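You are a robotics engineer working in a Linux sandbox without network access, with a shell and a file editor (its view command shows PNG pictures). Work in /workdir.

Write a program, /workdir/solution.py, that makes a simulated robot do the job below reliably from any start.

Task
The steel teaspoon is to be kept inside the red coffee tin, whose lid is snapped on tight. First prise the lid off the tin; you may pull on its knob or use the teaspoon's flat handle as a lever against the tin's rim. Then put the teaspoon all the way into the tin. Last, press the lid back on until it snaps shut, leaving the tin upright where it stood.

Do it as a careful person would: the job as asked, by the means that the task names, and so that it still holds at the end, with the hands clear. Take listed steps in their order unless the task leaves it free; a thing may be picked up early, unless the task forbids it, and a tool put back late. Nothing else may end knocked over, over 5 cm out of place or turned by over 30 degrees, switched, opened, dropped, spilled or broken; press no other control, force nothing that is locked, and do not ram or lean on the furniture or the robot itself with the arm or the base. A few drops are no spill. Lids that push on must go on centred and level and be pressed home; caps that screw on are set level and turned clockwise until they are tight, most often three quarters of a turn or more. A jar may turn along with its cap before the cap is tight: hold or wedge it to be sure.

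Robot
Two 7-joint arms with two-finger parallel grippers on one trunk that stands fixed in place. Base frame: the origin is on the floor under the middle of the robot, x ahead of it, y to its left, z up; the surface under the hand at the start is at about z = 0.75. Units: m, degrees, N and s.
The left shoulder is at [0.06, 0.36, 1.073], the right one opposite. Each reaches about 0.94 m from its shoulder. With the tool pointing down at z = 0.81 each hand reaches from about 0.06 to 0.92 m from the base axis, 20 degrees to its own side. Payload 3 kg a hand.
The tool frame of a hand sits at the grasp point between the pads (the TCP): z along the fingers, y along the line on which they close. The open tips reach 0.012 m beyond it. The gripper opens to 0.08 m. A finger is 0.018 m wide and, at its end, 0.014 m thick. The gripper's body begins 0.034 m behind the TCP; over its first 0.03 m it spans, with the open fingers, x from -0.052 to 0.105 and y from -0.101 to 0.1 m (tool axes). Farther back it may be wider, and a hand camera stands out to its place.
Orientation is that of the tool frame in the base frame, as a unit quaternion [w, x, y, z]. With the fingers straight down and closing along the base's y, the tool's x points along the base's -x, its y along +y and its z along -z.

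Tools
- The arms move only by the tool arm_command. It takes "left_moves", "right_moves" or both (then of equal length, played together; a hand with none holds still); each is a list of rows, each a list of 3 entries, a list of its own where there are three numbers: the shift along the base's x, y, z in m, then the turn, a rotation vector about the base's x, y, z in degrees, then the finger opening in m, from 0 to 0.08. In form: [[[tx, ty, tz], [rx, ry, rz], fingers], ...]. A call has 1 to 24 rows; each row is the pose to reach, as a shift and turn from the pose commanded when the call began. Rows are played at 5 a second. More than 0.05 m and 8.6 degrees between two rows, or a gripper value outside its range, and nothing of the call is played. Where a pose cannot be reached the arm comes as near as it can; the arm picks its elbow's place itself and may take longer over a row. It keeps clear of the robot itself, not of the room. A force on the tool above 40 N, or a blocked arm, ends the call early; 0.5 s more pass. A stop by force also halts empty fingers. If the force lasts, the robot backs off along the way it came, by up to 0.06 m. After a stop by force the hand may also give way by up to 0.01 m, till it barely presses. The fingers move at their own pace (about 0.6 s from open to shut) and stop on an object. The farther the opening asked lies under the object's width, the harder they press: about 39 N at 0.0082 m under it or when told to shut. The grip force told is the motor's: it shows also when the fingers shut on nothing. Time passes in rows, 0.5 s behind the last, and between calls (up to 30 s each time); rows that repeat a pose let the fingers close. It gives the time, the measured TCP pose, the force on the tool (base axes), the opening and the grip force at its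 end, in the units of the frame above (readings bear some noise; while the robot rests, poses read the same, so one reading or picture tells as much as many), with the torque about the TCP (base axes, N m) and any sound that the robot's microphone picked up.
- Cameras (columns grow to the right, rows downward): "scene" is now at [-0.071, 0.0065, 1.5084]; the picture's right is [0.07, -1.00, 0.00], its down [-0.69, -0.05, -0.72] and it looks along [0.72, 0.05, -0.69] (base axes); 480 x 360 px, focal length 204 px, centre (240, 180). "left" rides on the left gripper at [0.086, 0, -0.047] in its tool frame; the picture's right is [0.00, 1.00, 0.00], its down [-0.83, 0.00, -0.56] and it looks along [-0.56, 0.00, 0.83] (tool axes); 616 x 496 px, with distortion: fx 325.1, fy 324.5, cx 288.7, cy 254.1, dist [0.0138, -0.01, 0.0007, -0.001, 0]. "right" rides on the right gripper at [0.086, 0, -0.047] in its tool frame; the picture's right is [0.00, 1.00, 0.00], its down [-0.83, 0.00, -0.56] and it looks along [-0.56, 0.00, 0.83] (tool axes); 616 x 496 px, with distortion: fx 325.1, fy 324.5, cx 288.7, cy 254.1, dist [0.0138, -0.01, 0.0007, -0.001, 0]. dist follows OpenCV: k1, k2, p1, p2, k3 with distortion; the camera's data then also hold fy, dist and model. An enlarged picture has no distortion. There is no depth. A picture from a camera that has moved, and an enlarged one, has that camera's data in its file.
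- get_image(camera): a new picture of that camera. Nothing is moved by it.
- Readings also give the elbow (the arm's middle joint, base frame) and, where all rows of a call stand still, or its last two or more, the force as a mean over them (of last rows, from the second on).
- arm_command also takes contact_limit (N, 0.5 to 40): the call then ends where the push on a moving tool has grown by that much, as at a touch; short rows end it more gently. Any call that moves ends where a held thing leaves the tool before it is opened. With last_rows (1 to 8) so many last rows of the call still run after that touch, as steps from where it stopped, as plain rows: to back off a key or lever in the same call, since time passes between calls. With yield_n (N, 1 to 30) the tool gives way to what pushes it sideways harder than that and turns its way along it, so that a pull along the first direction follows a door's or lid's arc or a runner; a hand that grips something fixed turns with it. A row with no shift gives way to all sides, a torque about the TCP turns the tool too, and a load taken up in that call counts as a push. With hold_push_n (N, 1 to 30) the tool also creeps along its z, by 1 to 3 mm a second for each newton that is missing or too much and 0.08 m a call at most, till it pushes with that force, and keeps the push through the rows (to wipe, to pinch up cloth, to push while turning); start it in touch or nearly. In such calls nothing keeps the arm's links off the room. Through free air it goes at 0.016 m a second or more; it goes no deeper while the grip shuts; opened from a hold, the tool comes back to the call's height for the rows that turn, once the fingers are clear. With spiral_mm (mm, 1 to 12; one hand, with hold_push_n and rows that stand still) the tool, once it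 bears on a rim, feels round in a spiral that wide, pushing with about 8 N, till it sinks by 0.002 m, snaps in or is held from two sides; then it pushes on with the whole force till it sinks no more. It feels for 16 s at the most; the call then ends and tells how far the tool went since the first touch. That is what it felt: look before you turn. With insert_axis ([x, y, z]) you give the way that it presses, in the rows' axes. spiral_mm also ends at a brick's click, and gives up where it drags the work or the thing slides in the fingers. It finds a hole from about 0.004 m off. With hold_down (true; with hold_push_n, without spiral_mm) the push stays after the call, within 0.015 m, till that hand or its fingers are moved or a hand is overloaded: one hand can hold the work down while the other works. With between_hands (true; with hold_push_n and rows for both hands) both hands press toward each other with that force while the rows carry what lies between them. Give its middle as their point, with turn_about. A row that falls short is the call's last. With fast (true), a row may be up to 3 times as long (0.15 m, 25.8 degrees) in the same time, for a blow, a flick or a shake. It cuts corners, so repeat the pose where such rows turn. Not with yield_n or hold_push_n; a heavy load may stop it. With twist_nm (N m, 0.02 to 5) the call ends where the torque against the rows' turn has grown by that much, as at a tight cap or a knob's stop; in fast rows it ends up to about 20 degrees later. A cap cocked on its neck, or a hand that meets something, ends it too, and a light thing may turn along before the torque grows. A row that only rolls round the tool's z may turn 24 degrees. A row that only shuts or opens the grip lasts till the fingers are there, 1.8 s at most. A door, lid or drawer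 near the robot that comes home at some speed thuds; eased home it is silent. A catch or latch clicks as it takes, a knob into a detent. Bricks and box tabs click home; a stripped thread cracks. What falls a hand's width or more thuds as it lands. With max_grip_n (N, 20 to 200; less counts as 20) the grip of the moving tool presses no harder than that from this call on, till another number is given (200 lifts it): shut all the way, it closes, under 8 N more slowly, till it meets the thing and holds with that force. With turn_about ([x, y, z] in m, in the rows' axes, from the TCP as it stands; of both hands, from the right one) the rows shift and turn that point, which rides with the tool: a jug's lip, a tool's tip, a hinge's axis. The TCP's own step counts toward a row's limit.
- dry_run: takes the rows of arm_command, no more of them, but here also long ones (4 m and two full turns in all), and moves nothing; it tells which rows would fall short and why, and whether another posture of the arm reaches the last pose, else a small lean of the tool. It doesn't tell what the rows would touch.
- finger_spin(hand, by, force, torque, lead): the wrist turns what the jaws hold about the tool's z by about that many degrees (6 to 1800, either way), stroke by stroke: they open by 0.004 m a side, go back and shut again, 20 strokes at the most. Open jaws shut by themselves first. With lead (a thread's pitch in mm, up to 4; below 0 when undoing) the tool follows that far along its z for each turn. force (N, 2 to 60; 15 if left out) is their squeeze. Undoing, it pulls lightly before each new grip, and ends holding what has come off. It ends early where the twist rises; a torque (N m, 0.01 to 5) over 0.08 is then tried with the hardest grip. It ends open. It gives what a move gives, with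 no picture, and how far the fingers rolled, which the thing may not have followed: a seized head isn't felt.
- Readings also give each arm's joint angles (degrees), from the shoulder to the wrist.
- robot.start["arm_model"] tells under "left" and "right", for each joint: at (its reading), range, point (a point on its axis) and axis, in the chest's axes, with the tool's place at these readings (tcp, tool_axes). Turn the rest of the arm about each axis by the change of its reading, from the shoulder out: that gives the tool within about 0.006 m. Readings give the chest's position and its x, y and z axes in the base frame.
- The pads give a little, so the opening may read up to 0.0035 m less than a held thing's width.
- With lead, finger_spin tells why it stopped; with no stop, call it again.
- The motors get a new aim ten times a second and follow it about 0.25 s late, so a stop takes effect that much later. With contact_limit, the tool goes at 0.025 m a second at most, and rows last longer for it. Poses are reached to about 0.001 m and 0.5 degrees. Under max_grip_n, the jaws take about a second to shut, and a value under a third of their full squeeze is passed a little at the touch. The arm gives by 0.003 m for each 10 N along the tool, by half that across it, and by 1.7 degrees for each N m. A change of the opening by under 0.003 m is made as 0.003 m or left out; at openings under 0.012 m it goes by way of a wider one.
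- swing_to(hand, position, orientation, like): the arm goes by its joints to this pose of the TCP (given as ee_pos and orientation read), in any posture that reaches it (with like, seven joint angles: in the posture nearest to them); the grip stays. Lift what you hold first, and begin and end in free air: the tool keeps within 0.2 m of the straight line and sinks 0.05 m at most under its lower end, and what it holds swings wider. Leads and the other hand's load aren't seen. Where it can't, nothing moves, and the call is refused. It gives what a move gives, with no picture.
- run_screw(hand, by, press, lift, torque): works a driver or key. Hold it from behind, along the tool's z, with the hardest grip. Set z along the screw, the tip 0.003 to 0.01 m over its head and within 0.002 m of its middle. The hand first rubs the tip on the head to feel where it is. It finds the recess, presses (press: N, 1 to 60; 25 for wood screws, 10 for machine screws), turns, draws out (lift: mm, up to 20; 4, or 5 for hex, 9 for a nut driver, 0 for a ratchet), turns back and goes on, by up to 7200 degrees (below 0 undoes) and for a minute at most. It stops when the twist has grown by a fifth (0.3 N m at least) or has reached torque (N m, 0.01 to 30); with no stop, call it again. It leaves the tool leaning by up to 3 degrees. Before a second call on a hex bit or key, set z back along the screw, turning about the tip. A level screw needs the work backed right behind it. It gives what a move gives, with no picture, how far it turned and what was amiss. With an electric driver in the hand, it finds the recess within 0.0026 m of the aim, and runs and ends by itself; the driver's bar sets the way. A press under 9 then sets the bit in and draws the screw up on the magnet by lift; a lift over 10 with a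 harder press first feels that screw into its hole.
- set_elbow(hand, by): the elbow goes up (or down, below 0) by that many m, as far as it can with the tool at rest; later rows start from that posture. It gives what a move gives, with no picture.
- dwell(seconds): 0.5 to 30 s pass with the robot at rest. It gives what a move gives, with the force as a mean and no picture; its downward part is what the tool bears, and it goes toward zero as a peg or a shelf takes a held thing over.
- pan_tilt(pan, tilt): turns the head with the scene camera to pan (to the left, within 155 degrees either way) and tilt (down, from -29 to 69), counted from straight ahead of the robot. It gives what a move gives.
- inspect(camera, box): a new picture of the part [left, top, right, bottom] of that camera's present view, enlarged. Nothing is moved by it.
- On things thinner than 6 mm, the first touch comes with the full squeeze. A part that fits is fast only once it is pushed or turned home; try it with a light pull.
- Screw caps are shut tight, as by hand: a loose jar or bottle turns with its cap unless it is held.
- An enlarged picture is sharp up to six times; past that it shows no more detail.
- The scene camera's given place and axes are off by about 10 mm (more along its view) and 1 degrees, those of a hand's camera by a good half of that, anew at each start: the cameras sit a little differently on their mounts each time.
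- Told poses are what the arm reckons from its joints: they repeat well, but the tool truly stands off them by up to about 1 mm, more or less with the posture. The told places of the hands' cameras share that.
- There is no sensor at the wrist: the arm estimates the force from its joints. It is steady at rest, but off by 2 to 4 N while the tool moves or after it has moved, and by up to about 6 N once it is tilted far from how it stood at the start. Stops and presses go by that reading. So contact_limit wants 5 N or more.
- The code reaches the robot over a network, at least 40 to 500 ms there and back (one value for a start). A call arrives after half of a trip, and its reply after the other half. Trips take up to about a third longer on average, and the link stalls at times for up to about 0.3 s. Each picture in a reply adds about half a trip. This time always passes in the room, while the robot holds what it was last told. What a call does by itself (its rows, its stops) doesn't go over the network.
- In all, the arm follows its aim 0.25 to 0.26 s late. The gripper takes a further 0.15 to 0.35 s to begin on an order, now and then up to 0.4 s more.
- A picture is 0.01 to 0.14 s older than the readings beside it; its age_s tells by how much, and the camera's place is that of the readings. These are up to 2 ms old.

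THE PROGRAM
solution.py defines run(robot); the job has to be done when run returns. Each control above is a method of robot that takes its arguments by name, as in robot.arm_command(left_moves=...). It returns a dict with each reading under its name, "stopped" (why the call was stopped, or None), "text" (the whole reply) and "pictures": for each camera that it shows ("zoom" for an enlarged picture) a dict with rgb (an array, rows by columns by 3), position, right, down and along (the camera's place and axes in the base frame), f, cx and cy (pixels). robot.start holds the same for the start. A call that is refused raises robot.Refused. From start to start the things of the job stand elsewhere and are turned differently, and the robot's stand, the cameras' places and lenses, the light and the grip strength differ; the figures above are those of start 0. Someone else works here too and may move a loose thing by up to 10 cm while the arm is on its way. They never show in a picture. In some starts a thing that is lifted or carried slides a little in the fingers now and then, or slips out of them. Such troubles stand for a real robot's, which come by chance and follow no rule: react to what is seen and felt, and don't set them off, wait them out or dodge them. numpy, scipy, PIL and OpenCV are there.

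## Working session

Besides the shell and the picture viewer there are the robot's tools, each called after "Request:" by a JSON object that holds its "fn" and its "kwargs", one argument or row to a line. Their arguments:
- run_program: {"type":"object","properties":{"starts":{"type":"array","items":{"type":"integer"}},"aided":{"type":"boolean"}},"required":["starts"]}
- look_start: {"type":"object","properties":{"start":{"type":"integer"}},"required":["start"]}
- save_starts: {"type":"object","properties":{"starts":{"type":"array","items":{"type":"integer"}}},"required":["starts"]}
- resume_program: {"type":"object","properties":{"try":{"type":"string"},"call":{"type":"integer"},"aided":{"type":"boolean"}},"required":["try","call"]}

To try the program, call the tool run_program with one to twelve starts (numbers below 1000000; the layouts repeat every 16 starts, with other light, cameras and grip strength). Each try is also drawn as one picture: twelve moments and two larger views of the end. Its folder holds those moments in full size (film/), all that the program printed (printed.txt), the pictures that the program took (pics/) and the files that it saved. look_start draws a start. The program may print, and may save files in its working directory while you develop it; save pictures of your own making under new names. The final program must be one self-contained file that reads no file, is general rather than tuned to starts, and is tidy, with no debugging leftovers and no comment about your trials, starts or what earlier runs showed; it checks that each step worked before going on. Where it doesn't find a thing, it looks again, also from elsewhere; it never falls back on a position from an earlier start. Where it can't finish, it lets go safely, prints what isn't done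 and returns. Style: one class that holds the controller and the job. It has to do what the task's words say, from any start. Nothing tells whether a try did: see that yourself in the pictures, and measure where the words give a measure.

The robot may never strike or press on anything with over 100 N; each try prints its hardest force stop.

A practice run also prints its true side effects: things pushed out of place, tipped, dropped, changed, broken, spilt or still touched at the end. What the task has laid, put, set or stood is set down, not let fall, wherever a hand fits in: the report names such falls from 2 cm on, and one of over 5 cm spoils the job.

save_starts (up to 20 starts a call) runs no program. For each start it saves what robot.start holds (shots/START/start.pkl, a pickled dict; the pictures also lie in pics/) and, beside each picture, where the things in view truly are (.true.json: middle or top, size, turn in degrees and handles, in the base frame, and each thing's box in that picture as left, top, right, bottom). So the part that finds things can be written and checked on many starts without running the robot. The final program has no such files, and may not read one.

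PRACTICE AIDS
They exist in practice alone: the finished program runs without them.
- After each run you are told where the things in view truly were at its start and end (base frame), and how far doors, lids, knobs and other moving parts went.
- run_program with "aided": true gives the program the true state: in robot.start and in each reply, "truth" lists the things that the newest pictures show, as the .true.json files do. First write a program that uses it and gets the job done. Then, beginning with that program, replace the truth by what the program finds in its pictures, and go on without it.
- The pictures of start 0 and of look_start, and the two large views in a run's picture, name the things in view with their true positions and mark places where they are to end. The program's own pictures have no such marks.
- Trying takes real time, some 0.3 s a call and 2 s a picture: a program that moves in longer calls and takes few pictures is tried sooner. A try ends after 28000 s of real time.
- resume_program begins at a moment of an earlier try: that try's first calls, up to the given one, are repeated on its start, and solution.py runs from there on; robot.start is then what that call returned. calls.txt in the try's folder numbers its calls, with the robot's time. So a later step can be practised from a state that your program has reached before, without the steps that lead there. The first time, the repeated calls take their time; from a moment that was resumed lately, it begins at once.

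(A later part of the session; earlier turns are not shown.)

View /workdir/my/m.png

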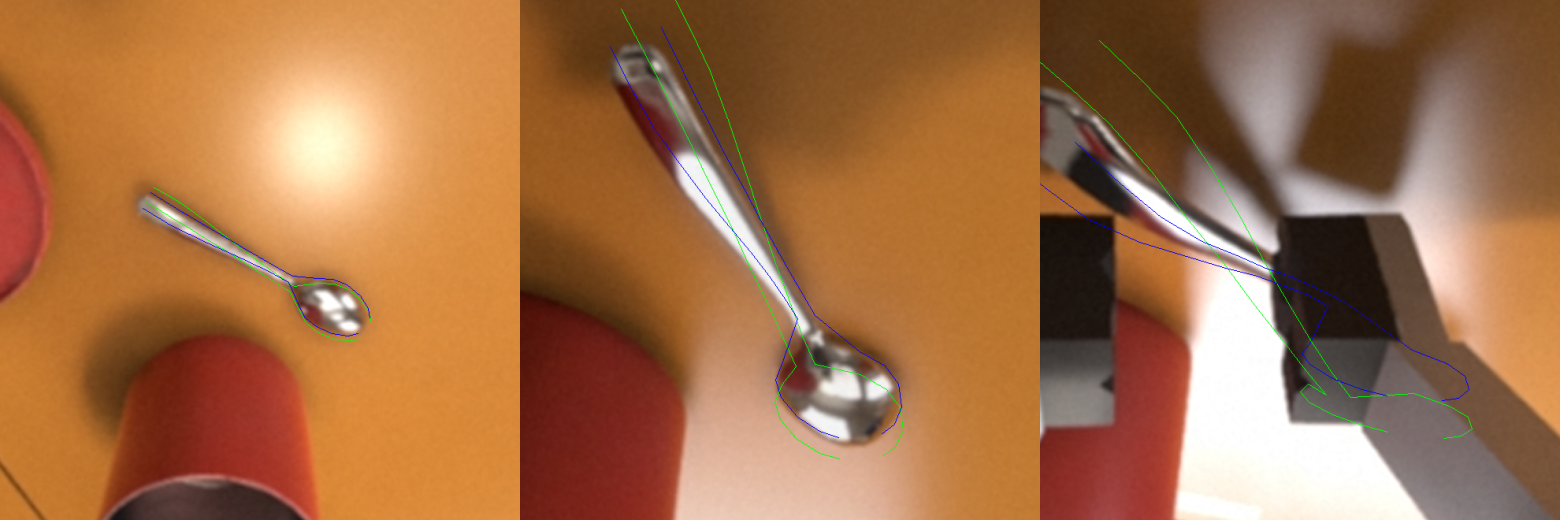

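```bash
cd /workdir && ls && cat mk.sh && cat src/a_head.py src/b_move.py
```

```text
__pycache__
dev
mk.sh
my
pics
runs
shots
solution.py
src
src_v1
start0
#!/bin/sh
cd /workdir; cat src/*.py > solution.py; for n in "$@"; do cat dev/$n.py >> solution.py; done; python3 -m py_compile solution.py && wc -l solution.py
"""Keep the teaspoon in the coffee tin: pull the lid off, put the spoon in, press the lid shut.

The right hand works the lid and lowers the spoon into the tin; the left hand picks the spoon up
and passes it over, handle first. Things are found by fitting their shapes to the hand cameras'
pictures. A step that goes wrong raises RuntimeError and is begun again from a fresh look.
Lengths are in m, angles in degrees.
"""

import re
from collections import namedtuple
from itertools import islice, product
from types import SimpleNamespace

import cv2
import numpy as np
from scipy.spatial.transform import Rotation

LEFT, RIGHT = "left", "right"
SIDE = {LEFT: 1.0, RIGHT: -1.0}
OTHER = {LEFT: RIGHT, RIGHT: LEFT}
SHOULDER = {hand: np.array([0.06, 0.36 * side, 1.073]) for hand, side in SIDE.items()}
X, Y, UP = np.eye(3)
DOWN = np.diag([-1.0, 1.0, -1.0])  # the tool pointing down, its camera toward the robot
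TABLE, TABLE_EDGE = 0.75, 0.45  # its height; the floor shows nearer than its edge
CRUISE = TABLE + 0.23  # the TCP crosses over the tin at this height
WORK_AREA = np.array([[0.40, -0.65], [1.05, 0.65]])
SLIPPED = "the held thing left the tool"

# Round parts as (radius, height) profiles. The lid's heights count from the edge of its skirt.
TIN_RADIUS, TIN_HEIGHT, LID_RADIUS = 0.0526, 0.135, 0.0547
PROFILES = {
    "tin": [(0.0498, 0.0), (0.0518, 0.0006), (TIN_RADIUS, 0.002), (TIN_RADIUS, TIN_HEIGHT)],
    "mouth": [(TIN_RADIUS, TIN_HEIGHT)],
    "lid": [(LID_RADIUS, 0.0), (LID_RADIUS, 0.0168), (0.0512, 0.0206), (0.035, 0.0245), (0.015, 0.026)],
    "knob": [(0.005, 0.031), (0.0105, 0.0363), (0.0105, 0.0422), (0.007, 0.044)],
}
SEAT = 0.121  # height of the shut lid over the tin's foot
KNOB_GRIP, KNOB_TOP = 0.0425, 0.044

# The lying spoon as (place along it toward the bowl, half width, height).
SPOON = np.array([
    (-66, 4.3, 2.5), (-58, 4.4, 2.2), (-50, 4.4, 2.2), (-40, 4.0, 3.5), (-30, 3.6, 5.5),
    (-20, 3.0, 7.5), (-10, 2.6, 9.7), (0, 2.2, 11.5), (10, 2.0, 13.3), (19, 2.0, 14.5),
    (30, 9.0, 11.0), (37, 13.0, 11.0), (45, 14.3, 11.0), (55, 13.0, 11.0), (63, 9.5, 11.0),
    (67, 5.5, 11.0)]) / 1000
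SPOON_PARTS = 10, 16  # the rows at which the handle and the bowl end
SPOON_END = 0.07
HANDLE_GRIP = 0.011  # the right hand takes the spoon this far from the handle's end
SPOON_REACH = 2 * SPOON_END - HANDLE_GRIP
SPOON_SPOT = np.array([0.58, 0.1, TABLE])  # both hands work easily around here
LID_PASS = np.array([0.56, 0.0, TABLE + 0.3])  # a lid is turned over from hand to hand here

# One finger in the tool frame, y counted from its pad: sharp edges, and corners that enclose it.
FINGER_EDGES = np.array([
    [(8, 2, 9.4), (8, 12, 9.4)], [(9, 13.8, 6), (9, 13.8, -5)], [(9, 16.5, -9), (10.5, 24.2, -22)],
    [(9, 8, -6.4), (9, 3, -6.4)], [(9, 8.9, 6), (9, 8.9, -5)]]) / 1000
PAD_SPOTS = np.array([(9, 7.9, 6), (9, 7.9, 2), (9, 7.9, -2), (9, 7.9, -5), (8, 3, 8.4), (8, 7, 8.4)]) / 1000
PAD_BORDERS = PAD_SPOTS + 0.0024 * np.array([Y, Y, Y, Y, UP, UP])
FINGER_HULL = np.array([(x, y, z) for x in (-11, 11) for y, z in (
    (-1.5, 12), (15.5, 12), (27.5, -22), (27.5, -36), (6, -36), (-1.5, -8))]) / 1000

# The hand's body as boxes in the tool frame (gripper, camera, wrist), and the camera's place.
HAND_BOXES = [((-32, -104, -100), (32, 104, -34)), ((-52, -28, -80), (105, 28, -34)), ((-65, -65, -200), (65, 65, -100))]
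HAND = np.array([point for low, high in HAND_BOXES for point in product(
    *(np.linspace(a, b, (b - a) // 22 + 2) for a, b in zip(low, high)))]) / 1000
FINGERTIP = np.array([(x, y, z) for x, z in ((-9, 9.5), (0, 12), (9, 9.5)) for y in (0, 14)]) / 1000
CAMERA = np.array([0.086, 0.0, -0.047])

Grasp = namedtuple("Grasp", "hand place axes opening way_in cost")


def unit(vector):
    return vector / np.linalg.norm(vector, axis=-1, keepdims=True)


def wrap(angle):
    return (angle + 180) % 360 - 180


def bearing(angle):
    """The level unit vector, or vectors, at this angle from the base's x."""
    angle = np.radians(angle)
    return np.stack([np.cos(angle), np.sin(angle), 0 * angle], -1)


def heading(vector):
    return np.degrees(np.arctan2(vector[1], vector[0]))


def angle_between(a, b):
    return np.degrees(np.arctan2(np.linalg.norm(np.cross(a, b)), a @ b))


def apart(a, b):
    """Distance as seen from above."""
    return np.linalg.norm((a - b)[..., :2], axis=-1)


def at_height(point, z):
    return np.array([point[0], point[1], z])


def in_work_area(point):
    return bool(np.all((WORK_AREA[0] < point[:2]) & (point[:2] < WORK_AREA[1])))


def turn(vector):
    return Rotation.from_rotvec(vector, degrees=True).as_matrix()


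def turn_between(a, b):
    """The rotation, as a vector, that takes the axes a to b."""
    return Rotation.from_matrix(b @ a.T).as_rotvec(degrees=True)


def turn_vector(a, b):
    """The shortest rotation, as a vector, that takes the direction a to b."""
    axis = np.cross(a, b)
    return angle_between(a, b) * (unit(axis) if axis.any() else X)


def attitude(spin, lean=0.0):
    """The tool's axes: fingers down, leaning away from the camera's side, spun about the vertical."""
    return turn(spin * UP) @ turn(-lean * Y) @ DOWN


def lathe(part, origin, axis=UP):
    """Points on the surface of a round part."""
    profile = np.array(PROFILES[part])
    rings = profile[:, :1, None] * bearing(np.arange(0, 360, 3.0)) + profile[:, 1:, None] * UP
    return origin + rings.reshape(-1, 3) @ turn(turn_vector(UP, axis)).T


def on_fingers(points, opening):
    """Tool-frame places, on either finger, of points given for one of them."""
    points = points + opening / 2 * Y
    return np.stack([points, points * [1, -1, 1]])


def lid_points(lid):
    return np.vstack([lathe("lid", *lid), lathe("knob", *lid)])


def sample(image, pixels):
    """The image's values at these pixels; NaN outside it."""
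    flat = pixels.reshape(-1, 2).astype(np.float32)
    grid = np.resize(flat, (len(flat) // 1024 + 1, 1024, 2))
    values = cv2.remap(image, grid, None, cv2.INTER_LINEAR, borderValue=(np.nan,) * 4)
    return values.reshape(grid.size // 2, -1)[:len(flat)].reshape(pixels.shape[:-1] + image.shape[2:])


def depth_in(polygon, pixels):
    """How many pixels inside the polygon these points lie; negative outside."""
    return np.array([cv2.pointPolygonTest(polygon, pixel, True) for pixel in map(tuple, pixels.tolist())])


class TinJob:
    def __init__(self, robot):
        self.robot = robot
        self.reading = robot.start
        self.opening = {hand: self.width(hand) for hand in SIDE}  # as last asked for
        self.load = dict.fromkeys(SIDE)  # what each hand holds, and how
        self.mount = {hand: np.zeros(6) for hand in SIDE}
        self.table_colour = {}
        self.views = []
        self.tin = None  # the middle of its foot
        self.lid = None  # the middle of its skirt's edge, and the direction of its knob
        self.spoon = None  # its middle, and the direction of its bowl
        self.shut = True
        self.spoon_passed = False
        self.first_shots = {hand: self.develop(hand, robot.start["pictures"][hand]) for hand in SIDE}

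    def note(self, *words):
        pass

    # ------------------------------------------------------------------ moving

    def call(self, tool, **arguments):
        """Use one of the robot's tools, and take in the readings and sounds that it reports."""
        try:
            reply = getattr(self.robot, tool)(**arguments)
        except self.robot.Refused as refusal:
            raise RuntimeError(f"{tool} was refused: {refusal}") from None
        for sound in re.findall(r"\b(pop|snap)\b", " ".join(re.findall(r"heard:.*", reply["text"]))):
            self.shut = sound == "snap"
        if "left_ee_pos" in reply:
            self.reading = reply
            self.follow_loads()
        return reply

    def follow_loads(self):
        """Move what the hands hold along with them, and notice when it is gone."""
        for hand, load in self.load.items():
            if load:
                place, axes = self.pose(hand)
                setattr(self, load.name, (place + axes @ load.pose[0], axes @ load.pose[1]))
                if self.width(hand) < 0.0006 or f"({hand} hand): {SLIPPED}" in str(self.reading["stopped"]):
                    self.load[hand] = None
                    raise RuntimeError(f"the {load.name} slipped out of the {hand} hand")

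    def pose(self, hand):
        w, x, y, z = self.reading[hand + "_orientation"]
        return np.array(self.reading[hand + "_ee_pos"]), Rotation.from_quat([x, y, z, w]).as_matrix()

    def width(self, hand):
        return self.reading[hand + "_grip_width"]

    def is_near(self, hand, place, axes, distance, angle):
        here, turned = self.pose(hand)
        return np.linalg.norm(here - place) < distance and np.linalg.norm(turn_between(turned, axes)) < angle

    @staticmethod
    def outward(hand, place):
        return heading(place - SHOULDER[hand])

    def posture(self, hand, place, axes):
        """Split an orientation into a lean (a rotation vector) and a spin within the wrist's range."""
        lean = turn_vector(-UP, axes[:, 2])
        middle = self.outward(hand, place) - 45 * SIDE[hand]
        return lean, middle + wrap(heading(-turn(-lean) @ axes[:, 0]) - middle)

    def reaches(self, hand, place, axes):
        fingers = axes[:, 2]
        wrist = place - 0.207 * fingers - SHOULDER[hand]
        wrist -= 0.088 * unit(wrist - (wrist @ fingers) * fingers)
        spin = self.posture(hand, place, axes)[1] - self.outward(hand, place) + 45 * SIDE[hand]
        return np.linalg.norm(wrist) < 0.705 and abs(spin) < 160

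    def lean_to_reach(self, hand, place):
        """The least outward lean with which the hand gets to this place, and over it."""
        for lean in range(0, 41, 2):
            axes = attitude(self.outward(hand, place), lean)
            if self.reaches(hand, place, axes) and self.reaches(hand, at_height(place, CRUISE), axes):
                return lean
        raise RuntimeError(f"the {hand} hand does not reach that far")

    def move(self, hand, place=None, axes=None, opening=None, step=0.04, touch=None):
        """Go to a pose in a straight line. With touch (N), stop on contact and tell whether there was one."""
        here, turned = self.pose(hand)
        place, axes = here if place is None else place, turned if axes is None else axes
        if opening is not None and not self.load[hand]:
            self.opening[hand] = opening
        (lean, spin), (end_lean, end_spin) = self.posture(hand, here, turned), self.posture(hand, place, axes)
        sweep = np.linalg.norm(end_lean - lean) + abs(end_spin - spin)
        count = int(max(np.linalg.norm(place - here) / step, sweep / 8)) + 1
        path = [(here + t * (place - here), turn(lean + t * (end_lean - lean)) @ attitude(spin + t * (end_spin - spin)))
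                for t in np.linspace(0, 1, count + 1)]
        for first in range(0, count, 20):
            start, start_axes = path[first]
            rows = [[(p - start).tolist(), turn_between(start_axes, a).tolist(), self.opening[hand]]
                    for p, a in path[first + 1:first + 21]]
            limit = {"contact_limit": touch} if touch else {}
            stopped = self.call("arm_command", **{hand + "_moves": rows}, **limit)["stopped"]
            if stopped and SLIPPED in stopped:  # late word of a slip that the fingers had shown already
                return self.move(hand, place, axes, step=step, touch=touch)
            if stopped and touch:
                return True
            if stopped:
                raise RuntimeError(f"the {hand} arm was stopped")
        if not self.is_near(hand, place, axes, 0.012, 5):
            raise RuntimeError(f"the {hand} hand fell short of its pose")
        return False

    def travel(self, hand, place, axes, opening=None, height=CRUISE):
        """Go to a pose by way of a height that clears the things on the table."""
        other = OTHER[hand]
        if not self.load[other]:
            self.rest(other)
        here = self.pose(hand)[0]
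        if here[2] < height - 0.005:
            self.move(hand, at_height(here, height), step=0.03)
        self.move(hand, at_height(place, max(height, place[2])), axes, opening)
        if place[2] < height:
            self.move(hand, place, axes, step=0.03)

    def rest(self, hand):
        """Take a hand up and out of the way."""
        here, home = self.pose(hand)[0], SHOULDER[hand] + [0.42, 0, 0.05]
        height = CRUISE + 0.07 * bool(self.load[hand])
        if np.linalg.norm(here - home) > 0.02:
            if here[2] < height - 0.005:
                self.move(hand, at_height(here, height), step=0.03)
            self.move(hand, home, DOWN, 0.04)

    def set_fingers(self, hand, opening):
        self.opening[hand] = opening
        self.call("arm_command", **{hand + "_moves": [[[0, 0, 0], [0, 0, 0], opening]] * 5})

    def grip(self, hand, name, least, most, foot=None):
        """Shut the fingers, and make sure by their opening that they hold the thing.

        foot is the point on which the thing, turned as it is now, would rest on the table.
        """
        before = self.opening[hand]
        self.set_fingers(hand, 0.0)
        if not least < self.width(hand) < most:
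            self.set_fingers(hand, before)
            raise RuntimeError(f"the {hand} hand did not get the {name}")
        pose = self.in_tool(hand, getattr(self, name))
        footing = None if foot is None else self.in_tool(hand, (foot, UP))
        self.load[hand] = SimpleNamespace(name=name, pose=pose, footing=footing)

    def in_tool(self, hand, pose):
        """A point and a direction in the hand's tool frame."""
        place, axes = self.pose(hand)
        return (pose[0] - place) @ axes, pose[1] @ axes

    def holders(self, name):
        return [hand for hand, load in self.load.items() if load and load.name == name]

    def release(self, hand, opening):
        self.load[hand] = None
        self.set_fingers(hand, opening)

    # ------------------------------------------------------------------ free space

    def fits(self, hand, place, axes, opening, target=None):
        """Whether the hand reaches this pose and is clear there of all but its target."""
        if not (self.reaches(hand, place, axes) and self.reaches(hand, at_height(place, CRUISE), axes)):
            return False
        body = place + HAND @ axes.T
        points = np.vstack([body, place + on_fingers(FINGER_HULL, opening).reshape(-1, 3) @ axes.T])
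        for thing, centre, radius, top in self.obstacles():
            if thing != target and np.any((apart(points, centre) < radius + 0.008) & (points[:, 2] < top + 0.006)):
                return False
        return body[:, 2].min() > TABLE + 0.008 and self.is_clear(body[body[:, 2] < TABLE + 0.11])

    def obstacles(self):
        """The job's things that stand or lie about, as upright cylinders."""
        yield "tin", self.tin, TIN_RADIUS, TABLE + TIN_HEIGHT
        if not self.holders("lid"):
            yield "lid", self.lid[0] + 0.01 * self.lid[1], LID_RADIUS + 0.003, lid_points(self.lid)[:, 2].max()

    def free_spots(self, near, radius):
        """Yield places with bare table this far around them, the nearest first; then tighter ones."""
        spots = np.array(list(product(np.arange(0.54, 0.9, 0.02), np.arange(-0.4, 0.41, 0.02), [TABLE])))
        disc = np.vstack([share * bearing(np.arange(0, 360, 15)) for share in (0.1, 0.4, 0.7, 1)])
        taken = [(centre, size) for _, centre, size, _ in self.obstacles()]
        if self.spoon and not self.holders("spoon"):
            taken.append((self.spoon[0], SPOON_END + 0.03))
        for room, spot in product((radius, 0.7 * radius), spots[np.argsort(apart(spots, near))]):
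            if all(apart(spot, centre) > room + size for centre, size in taken) and self.is_clear(spot + room * disc):
                yield spot
```

```bash
cd /workdir && cat src/c_vision.py src/d_find.py
```

```text
    # ------------------------------------------------------------------ cameras

    def develop(self, hand, picture):
        """Bundle a hand camera's picture with the hand's pose and three maps that compare it with the table.

        red is 0 on the table and over 0.15 on the tin; warm is 1 on the table and low on steel and on red.
        """
        r, g, b = cv2.GaussianBlur(picture["rgb"].astype(np.float32), (0, 0), 0.8).transpose(2, 0, 1)
        red = (r - 2 * g + np.minimum(r, b)) / (r + g + b + 15)
        warm = (r - b) / (r + b + 10)
        light = np.maximum(np.maximum(r, g), b)
        table_red, table_warm, table_light = self.table_colour.setdefault(
            hand, [np.median(values[100:350]) for values in (red, warm, light)])
        red -= table_red
        return SimpleNamespace(
            hand=hand, tool=self.pose(hand), width=self.width(hand),
            red=red, warm=warm / table_warm * (1 - 5 * (red - 0.05).clip(0, 0.2)), light=light / table_light,
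            position=np.array(picture["position"]),
            axes=np.column_stack([picture["right"], picture["down"], picture["along"]]),
            focal=np.array([picture["f"], picture.get("fy", picture["f"])]),
            centre=np.array([picture["cx"], picture["cy"]]) - 0.5,
            dist=np.array(picture.get("dist", np.zeros(5))))

    def camera(self, shot):
        """The camera's place and axes, corrected for how it sits on its mount."""
        mount = self.mount[shot.hand]
        return shot.position + shot.axes @ mount[:3], shot.axes @ turn(mount[3:])

    def project(self, shot, points):
        place, axes = self.camera(shot)
        seen = (points - place) @ axes
        x, y = np.moveaxis(seen[..., :2] / np.maximum(seen[..., 2:], 0.005), -1, 0)
        k1, k2, p1, p2, k3 = shot.dist
        square = np.minimum(x * x + y * y, 2.5)
        radial = 1 + square * (k1 + square * (k2 + square * k3))
        return shot.centre + shot.focal * np.stack([
            x * radial + 2 * p1 * x * y + p2 * (square + 2 * x * x),
            y * radial + 2 * p2 * x * y + p1 * (square + 2 * y * y)], -1)

    def point_under(self, shot, pixel, z):
        """The point at height z that this pixel shows; also for many pixels."""
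        place, axes = self.camera(shot)
        ray = (pixel - shot.centre) / shot.focal @ axes[:, :2].T + axes[:, 2]
        return place + ray * (z - place[2]) / np.minimum(ray[..., 2:], -1e-3)

    def polygon(self, shot, points):
        return cv2.convexHull(self.project(shot, points).clip(-5000, 5000).astype(np.float32))

    @staticmethod
    def fingers(shot, points):
        return shot.tool[0] + on_fingers(points, shot.width) @ shot.tool[1].T

    def survey(self, shot):
        """Blank out the fingers, and remember where the picture shows bare table or floor."""
        for finger in self.fingers(shot, FINGER_HULL):
            cover = np.zeros(shot.red.shape, np.uint8)
            cv2.fillConvexPoly(cover, self.polygon(shot, finger).astype(np.int32), 1)
            shot.red[cover > 0] = shot.warm[cover > 0] = np.nan
        ahead = self.point_under(shot, np.dstack(np.indices(shot.red.shape)[::-1]), TABLE)[..., 0]
        floor = (ahead < TABLE_EDGE) & (shot.light < 0.7) & np.isfinite(shot.red)
        table = (abs(shot.red) < 0.06) & (abs(shot.warm - 1) < 0.28) & (shot.light > 0.45)
        bare = cv2.morphologyEx((table | floor).astype(np.uint8), cv2.MORPH_CLOSE, np.ones((7, 7)))
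        shot.bare = cv2.erode(bare, np.ones((5, 5)))
        self.views.append(SimpleNamespace(**{**vars(shot), "red": None, "warm": None, "light": None}))
        return shot

    def photograph(self, hand):
        return self.develop(hand, self.call("get_image", camera=hand)["pictures"][hand])

    def look(self, hand):
        return self.survey(self.photograph(hand))

    def is_clear(self, points):
        """Whether some picture has shown bare table or floor through each of the points, but for one."""
        for view in self.views:
            if len(points) > 1:
                points = points[sample(view.bare, self.project(view, points)) == 0]
        return len(points) <= 1

    # ------------------------------------------------------------------ fitting shapes to edges

    def finger_edges(self, shot):
        """Points on the fingers' edges, with normals in the picture that point to the lighter side."""
        finger, mirrored = self.fingers(shot, FINGER_EDGES)
        ends = np.concatenate([finger, mirrored[:, ::-1]])
        points = np.linspace(ends[:, 0], ends[:, 1], 5, axis=1)
        normals = unit(np.gradient(self.project(shot, points), axis=1)[..., ::-1] * [1, -1])
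        return points.reshape(-1, 3), normals.reshape(-1, 2)

    def silhouette(self, shot, points):
        """Evenly spread points on a convex part's outline, with outward normals in the picture."""
        pixels = self.project(shot, points)
        corners = cv2.convexHull(pixels.astype(np.float32), returnPoints=False).ravel()
        corners = np.append(corners, corners[0])
        way = np.append(0, np.linalg.norm(np.diff(pixels[corners], axis=0), axis=1).cumsum())
        stops = np.linspace(0, way[-1], int(np.clip(way[-1] / 5, 16, 240)), endpoint=False)
        points = np.column_stack([np.interp(stops, way, column) for column in points[corners].T])
        pixels = self.project(shot, points)
        return points, unit((np.roll(pixels, -1, 0) - np.roll(pixels, 1, 0))[:, ::-1] * [1, -1] + 1e-9)

    def parts(self, shot, tin, lid):
        """Surface points of the parts that this picture can show, by name."""
        parts = {}
        if tin is not None:
            parts.update(tin=lathe("tin", tin), mouth=lathe("mouth", tin))
        if lid is not None:
            parts["lid"] = lathe("lid", *lid)
            if (self.camera(shot)[0] - lid[0]) @ lid[1] > KNOB_TOP:
                parts["knob"] = lathe("knob", *lid)
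        return parts

    def outlines(self, shot, tin, lid):
        """Yield each part's border between red and not red, with normals that point out of the red."""
        parts = self.parts(shot, tin, lid)
        polygons = {name: self.polygon(shot, points) for name, points in parts.items()}
        for name, points in parts.items():
            points, normals = self.silhouette(shot, points)
            pixels = self.project(shot, points)
            parent = {"mouth": "tin", "knob": "lid"}.get(name)
            keep = depth_in(polygons[parent], pixels) > 3 if parent else np.full(len(points), True)
            if name == "knob":
                keep &= (points - lid[0]) @ lid[1] > PROFILES["knob"][1][1] - 0.0005
            else:
                for other in polygons.keys() - {name, parent} - ({"mouth"} if name == "lid" else set()):
                    keep &= depth_in(polygons[other], pixels) < -3
            yield name, points[keep], normals[keep] * (-1 if parent else 1)

    def edge_gaps(self, shot, name, points, normals, reach):
        """Pixels along each normal to the sharpest edge within reach; NaN where there is none."""
        steps = np.arange(-reach - 1, reach + 1.1, 0.25)
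        pixels = self.project(shot, points)[:, None] + steps[:, None] * normals[:, None]
        values = sample(shot.light, pixels) * -0.4 if name == "fingers" else sample(shot.red, pixels)
        fall = np.nan_to_num(values[:, :-8] - values[:, 8:])
        best = fall.argmax(1)
        found = (fall.max(1) > 0.04) & (best > 0) & (best < fall.shape[1] - 1)
        return np.where(found, steps[4:-4][best], np.nan)

    def fit(self, shots, tin=None, lid=None, reaches=(12, 8, 5, 3, 3, 2),
            tin_play=0.0, lid_play=0.0, lid_tilt=0.0, mount=False):
        """Move the tin, the lid and the camera's mount, each by about its play, onto the pictured edges.

        While the tin is shut its lid moves along with it. Returns the tin and the lid.
        """
        hand = shots[0].hand
        play = np.repeat([tin_play, 0, lid_play, lid_tilt, 0.008 * mount, 0.6 * mount], [2, 1, 3, 3, 3, 3])
        moved = np.append(np.zeros(9), self.mount[hand])
        for reach in reaches:
            rows, gaps = [], []
            for shot in shots:
                place, axes = self.camera(shot)
                fingers = [("fingers", *self.finger_edges(shot))] if mount else []
                for name, points, normals in [*self.outlines(shot, tin, lid), *fingers]:
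                    nudged = self.project(shot, points[:, None] + 1e-5 * np.eye(3))
                    slope = np.einsum("nij,nj->ni", nudged - self.project(shot, points)[:, None], normals) / 1e-5
                    row = np.zeros((len(points), 15))
                    row[:, :3] = slope * (name in ("tin", "mouth") or (self.shut and name != "fingers"))
                    if name in ("lid", "knob"):
                        row[:, 3:9] = np.hstack([slope, np.radians(np.cross(points - lid[0], slope))])
                    row[:, 9:] = -np.hstack([slope @ axes, np.radians(np.cross(points - place, slope) @ axes)])
                    rows.append(row * play)
                    gaps.append(self.edge_gaps(shot, name, points, normals, reach))
            rows, gaps = np.vstack(rows), np.concatenate(gaps)
            rows, gaps = rows[np.isfinite(gaps)], gaps[np.isfinite(gaps)]
            step = np.zeros(15)
            for _ in range(6):
                weights = 0.3 / (1 + ((gaps - rows @ step) / (0.3 * reach)) ** 2)
                step = np.linalg.solve((rows.T * weights) @ rows + np.eye(15),
                                       (rows.T * weights) @ gaps - moved / np.maximum(play, 1e-9) * (play > 0))
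            step *= play
            moved += step
            self.mount[hand] = moved[9:].copy()
            if tin is not None:
                tin = tin + step[:3]
            if lid is not None:
                lid = lid[0] + self.shut * step[:3] + step[3:6], turn(step[6:9]) @ lid[1]
        return tin, lid

    def calibrate(self, shots):
        """Find how a hand's camera sits on its mount, from where its pictures show the fingers."""
        shifts = np.array(list(product(range(-15, 16), repeat=3))) * [0.001, 0.001, 0.002]
        contrast = np.zeros(len(shifts))
        for shot in shots:
            points = self.fingers(shot, np.stack([PAD_SPOTS, PAD_BORDERS]))
            pixels = self.project(shot, points - (shifts @ shot.axes.T)[:, None, None, None])
            pad, border = np.moveaxis(sample(np.log(shot.light + 0.1), pixels), 2, 0)
            black = np.log(np.percentile(shot.light, 1) + 0.1)
            contrast += np.nan_to_num((border - pad).clip(0, 0.6) - 0.7 * (pad - black).clip(0.3, 1), nan=-0.3).mean((1, 2))
        self.mount[shots[0].hand] = np.append(shifts[contrast.argmax()], np.zeros(3))
        self.fit(shots, reaches=(7, 5, 4, 3, 3, 2.5), mount=True)

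    # ------------------------------------------------------------------ spotting things in one picture

    def likeness(self, shot, name, tin, lid):
        """How well the picture's red agrees with the tin or the lid standing there: 1 at best."""
        polygons = {part: (self.polygon(shot, points) / 2).round().astype(np.int32)
                    for part, points in self.parts(shot, tin, lid).items()}
        red = shot.red[::2, ::2]
        labels = np.zeros(red.shape, np.uint8)
        area = cv2.contourArea(polygons[name])
        cv2.polylines(labels, [polygons[name]], True, 1, int(np.clip(np.sqrt(area) / 4, 4, 30)))
        for part, polygon in polygons.items():
            cv2.fillConvexPoly(labels, polygon, 2 if part == name else 3 * ((name, part) == ("lid", "knob")))
        chosen = (labels > 0) & np.isfinite(red)
        counts = np.bincount(labels[chosen], minlength=4)
        _, around, body, knob = np.bincount(labels[chosen], ((red[chosen] - 0.05) / 0.1).clip(0, 1), 4) / counts.clip(1)
        if counts[2] < {"tin": 0.04, "lid": 0.4}[name] * area or counts[1] < 30:
            return 0.0
        return body - around - max(knob - 0.5, 0)

    def red_patches(self, shot, known=()):
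        """Middles of the picture's sizeable red patches outside the known parts, the largest first."""
        mask = (shot.red > 0.14).astype(np.uint8)
        for points in known:
            cv2.fillConvexPoly(mask, self.polygon(shot, points).astype(np.int32), 0)
        mask = cv2.morphologyEx(mask, cv2.MORPH_OPEN, np.ones((7, 7)))
        _, _, stats, middles = cv2.connectedComponentsWithStats(mask)
        order = [i for i in np.argsort(-stats[:, cv2.CC_STAT_AREA]) if i and stats[i, cv2.CC_STAT_AREA] > 300]
        return [middles[i] for i in order if in_work_area(self.point_under(shot, middles[i], TABLE + 0.03))][:4]

    def spot_tin(self, shot):
        """The tin's foot, or None."""
        def lid_on(tin):
            return (tin + SEAT * UP, UP) if self.shut else self.lid

        def likeness(tin):
            return np.mean([self.likeness(shot, name, tin, lid_on(tin)) for name in ["tin"] + ["lid"] * self.shut])

        def fitted(tin):
            return self.fit([shot], tin, lid_on(tin), tin_play=0.05)[0]

        if self.tin is not None and likeness(tin := fitted(self.tin)) > 0.8:
            return tin
        known = [] if self.shut else [lid_points(self.lid)]
        guesses = [at_height(self.point_under(shot, pixel, TABLE + height), TABLE) + shift
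                   for pixel in self.red_patches(shot, known) for height in (0.04, 0.08, 0.12)
                   for shift in (0 * X, *0.02 * bearing(np.arange(0, 360, 60)))]
        guesses = sorted(guesses, key=likeness)[-3:] + [self.tin] * (self.tin is not None)
        best = max(map(fitted, guesses), key=likeness, default=None)
        self.note("tin", best, best is not None and likeness(best))
        return best if best is not None and likeness(best) > 0.65 else None

    def spot_lid(self, shot):
        """The lid's place and axis, or None: lying on the table any way up or, seen from above, on the tin."""
        def likeness(lid):
            return self.likeness(shot, "lid", self.tin, lid)

        def plausibility(lid):
            afloat = abs(lid_points(lid)[:, 2].min() - TABLE) * (apart(lid[0], self.tin) > TIN_RADIUS)
            return likeness(lid) - 5 * afloat

        guesses = [self.lid]
        patches = self.red_patches(shot, [lathe("tin", self.tin)])
        for tilt, ways in ((0, 1), (45, 8), (90, 12), (150, 8), (180, 1)):
            axes = [turn(tilt * way) @ UP for way in bearing(np.arange(ways) * 360 / ways)]
            height = TABLE - lid_points((0 * X, axes[0]))[:, 2].min() + 0.011 * axes[0][2]
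            lying = [(self.point_under(shot, pixel, height) - 0.011 * axis, axis) for pixel in patches for axis in axes]
            guesses += sorted(lying, key=likeness)[-2:]
        if apart(shot.position, self.tin) < TIN_RADIUS:
            shifts = product(np.arange(-0.048, 0.05, 0.008), repeat=2)
            guesses += sorted(((self.tin + [x, y, TIN_HEIGHT], UP) for x, y in shifts), key=likeness)[-2:]
        best = max((self.fit([shot], self.tin, lid, lid_play=0.01, lid_tilt=10)[1] for lid in guesses), key=plausibility)
        self.note("lid", best, plausibility(best))
        return best if plausibility(best) > 0.6 else None

    def spoon_sections(self, shot, spoons):
        """For spoons lying at rows of x, y and yaw: the picture's warmth at five points across each section.

        The outer two points lie beside the spoon, and the last two sections beyond its ends.
        """
        along, half, height = SPOON.T
        across = np.column_stack([-half - 0.005, -0.6 * half, 0 * half, 0.6 * half, half + 0.005])
        local = np.stack(np.broadcast_arrays(along[:, None], across, height[:, None]), -1)
        ends = [[(sign * (SPOON_END + 0.005), y, z) for y in (-0.009, -0.002, 0, 0.002, 0.009)]
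                for sign, z in ((-1, height[0]), (1, height[-1]))]
        frames = np.stack([bearing(spoons[:, 2]), bearing(spoons[:, 2] + 90), np.tile(UP, (len(spoons), 1))], 1)
        points = np.einsum("ijk,nkl->nijl", np.concatenate([local, ends]), frames)
        return sample(shot.warm, self.project(shot, points + (spoons * [1, 1, 0] + TABLE * UP)[:, None, None]))

    def spoon_likeness(self, shot, spoons):
        """How clearly each of these spoons stands out from the table: 1 at best."""
        warm = self.spoon_sections(shot, spoons)
        table = np.minimum(warm[..., :1], warm[..., 4:])
        contrast = ((table - warm[..., 1:4]) / (0.55 * np.maximum(table, 0.5))).clip(0, 1).mean(-1)
        handle, bowl, beyond = (np.nansum(part, 1) / np.isfinite(part).sum(1).clip(0.6 * part.shape[1])
                                for part in np.split(contrast, SPOON_PARTS, 1))
        return np.sqrt(handle * bowl) - 0.15 * beyond

    def spoon_lies_still(self, shot):
        """Whether little table shows where the spoon's handle and bowl were, give or take a few mm."""
        middle, bowl = self.spoon
        shifts = product(np.linspace(-0.003, 0.003, 5), repeat=2)
        warm = self.spoon_sections(shot, np.array([(middle[0] + x, middle[1] + y, heading(bowl)) for x, y in shifts]))
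        bare = [(part > 0.75).sum((1, 2)) / np.isfinite(part).sum((1, 2)).clip(6)
                for part in np.split(warm[..., 1:4], SPOON_PARTS, 1)[:2]]
        self.note("still", np.max(bare, 0).min())
        return np.max(bare, 0).min() < 0.55

    def spot_spoon(self, shot):
        """The lying spoon's middle and the direction of its bowl, or None."""
        grid = np.array(list(product(*(np.arange(*span, 0.004) for span in WORK_AREA.T), [TABLE + SPOON[-1, 2]])))
        ring = bearing(np.arange(0, 360, 45))
        around = np.sort(np.nan_to_num(sample(shot.warm, self.project(shot, grid[:, None] + 0.028 * ring))))[:, 3:4]
        blot = np.nan_to_num(around - sample(shot.warm, self.project(shot, grid[:, None] + 0.007 * ring))).clip(0, 0.6).mean(1)
        bowls = []
        for i in np.argsort(-blot)[:1500]:
            if blot[i] > 0.15 and len(bowls) < 60 and all(apart(grid[i], bowl) > 0.011 for bowl in bowls):
                bowls.append(grid[i])
        if not bowls:
            return None
        yaws = np.arange(-180, 180, 2.0)
        fans = [np.column_stack([(bowl - 0.047 * bearing(yaws))[:, :2], yaws]) for bowl in bowls]
        spoons = np.array([fan[self.spoon_likeness(shot, fan).argmax()] for fan in fans])
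        moves = np.array(list(product((0, -1, 1), repeat=3))) * [0.001, 0.001, 1]
        results = []
        for spoon in spoons[np.argsort(-self.spoon_likeness(shot, spoons))[:5]]:
            for size in (4, 3, 2, 2, 1, 1, 1, 0.5, 0.5):
                scores = self.spoon_likeness(shot, spoon + size * moves)
                spoon = spoon + size * moves[scores.argmax()]
            results.append((scores.max(), at_height(spoon, TABLE), bearing(spoon[2])))
        score, middle, bowl = max(results, key=lambda result: result[0])
        self.note("spoon", score, middle, heading(bowl))
        if score < 0.75:
            return None
        outline = middle + 0.01 * UP + np.vstack([-0.066 * bowl + 0.012 * ring, 0.05 * bowl + 0.026 * ring])
        cv2.fillConvexPoly(shot.bare, self.polygon(shot, outline).astype(np.int32), 1)  # too low to be in the way
        return middle, bowl

    def spoon_shows_in_tin(self, shot):
        """Whether a narrow dark shape lies across the tin's light bottom."""
        spots = np.array(list(product(np.arange(-0.04, 0.04, 0.001), np.arange(-0.04, 0.04, 0.001), [0.002])))
        around = cv2.morphologyEx(shot.light, cv2.MORPH_CLOSE, cv2.getStructuringElement(cv2.MORPH_ELLIPSE, (25, 25)))
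        pixels = self.project(shot, self.tin + spots[apart(spots, 0) < 0.04])
        self.note("in tin", np.mean(sample(shot.light, pixels) < 0.7 * sample(around, pixels)))
        return np.mean(sample(shot.light, pixels) < 0.7 * sample(around, pixels)) > 0.025
```

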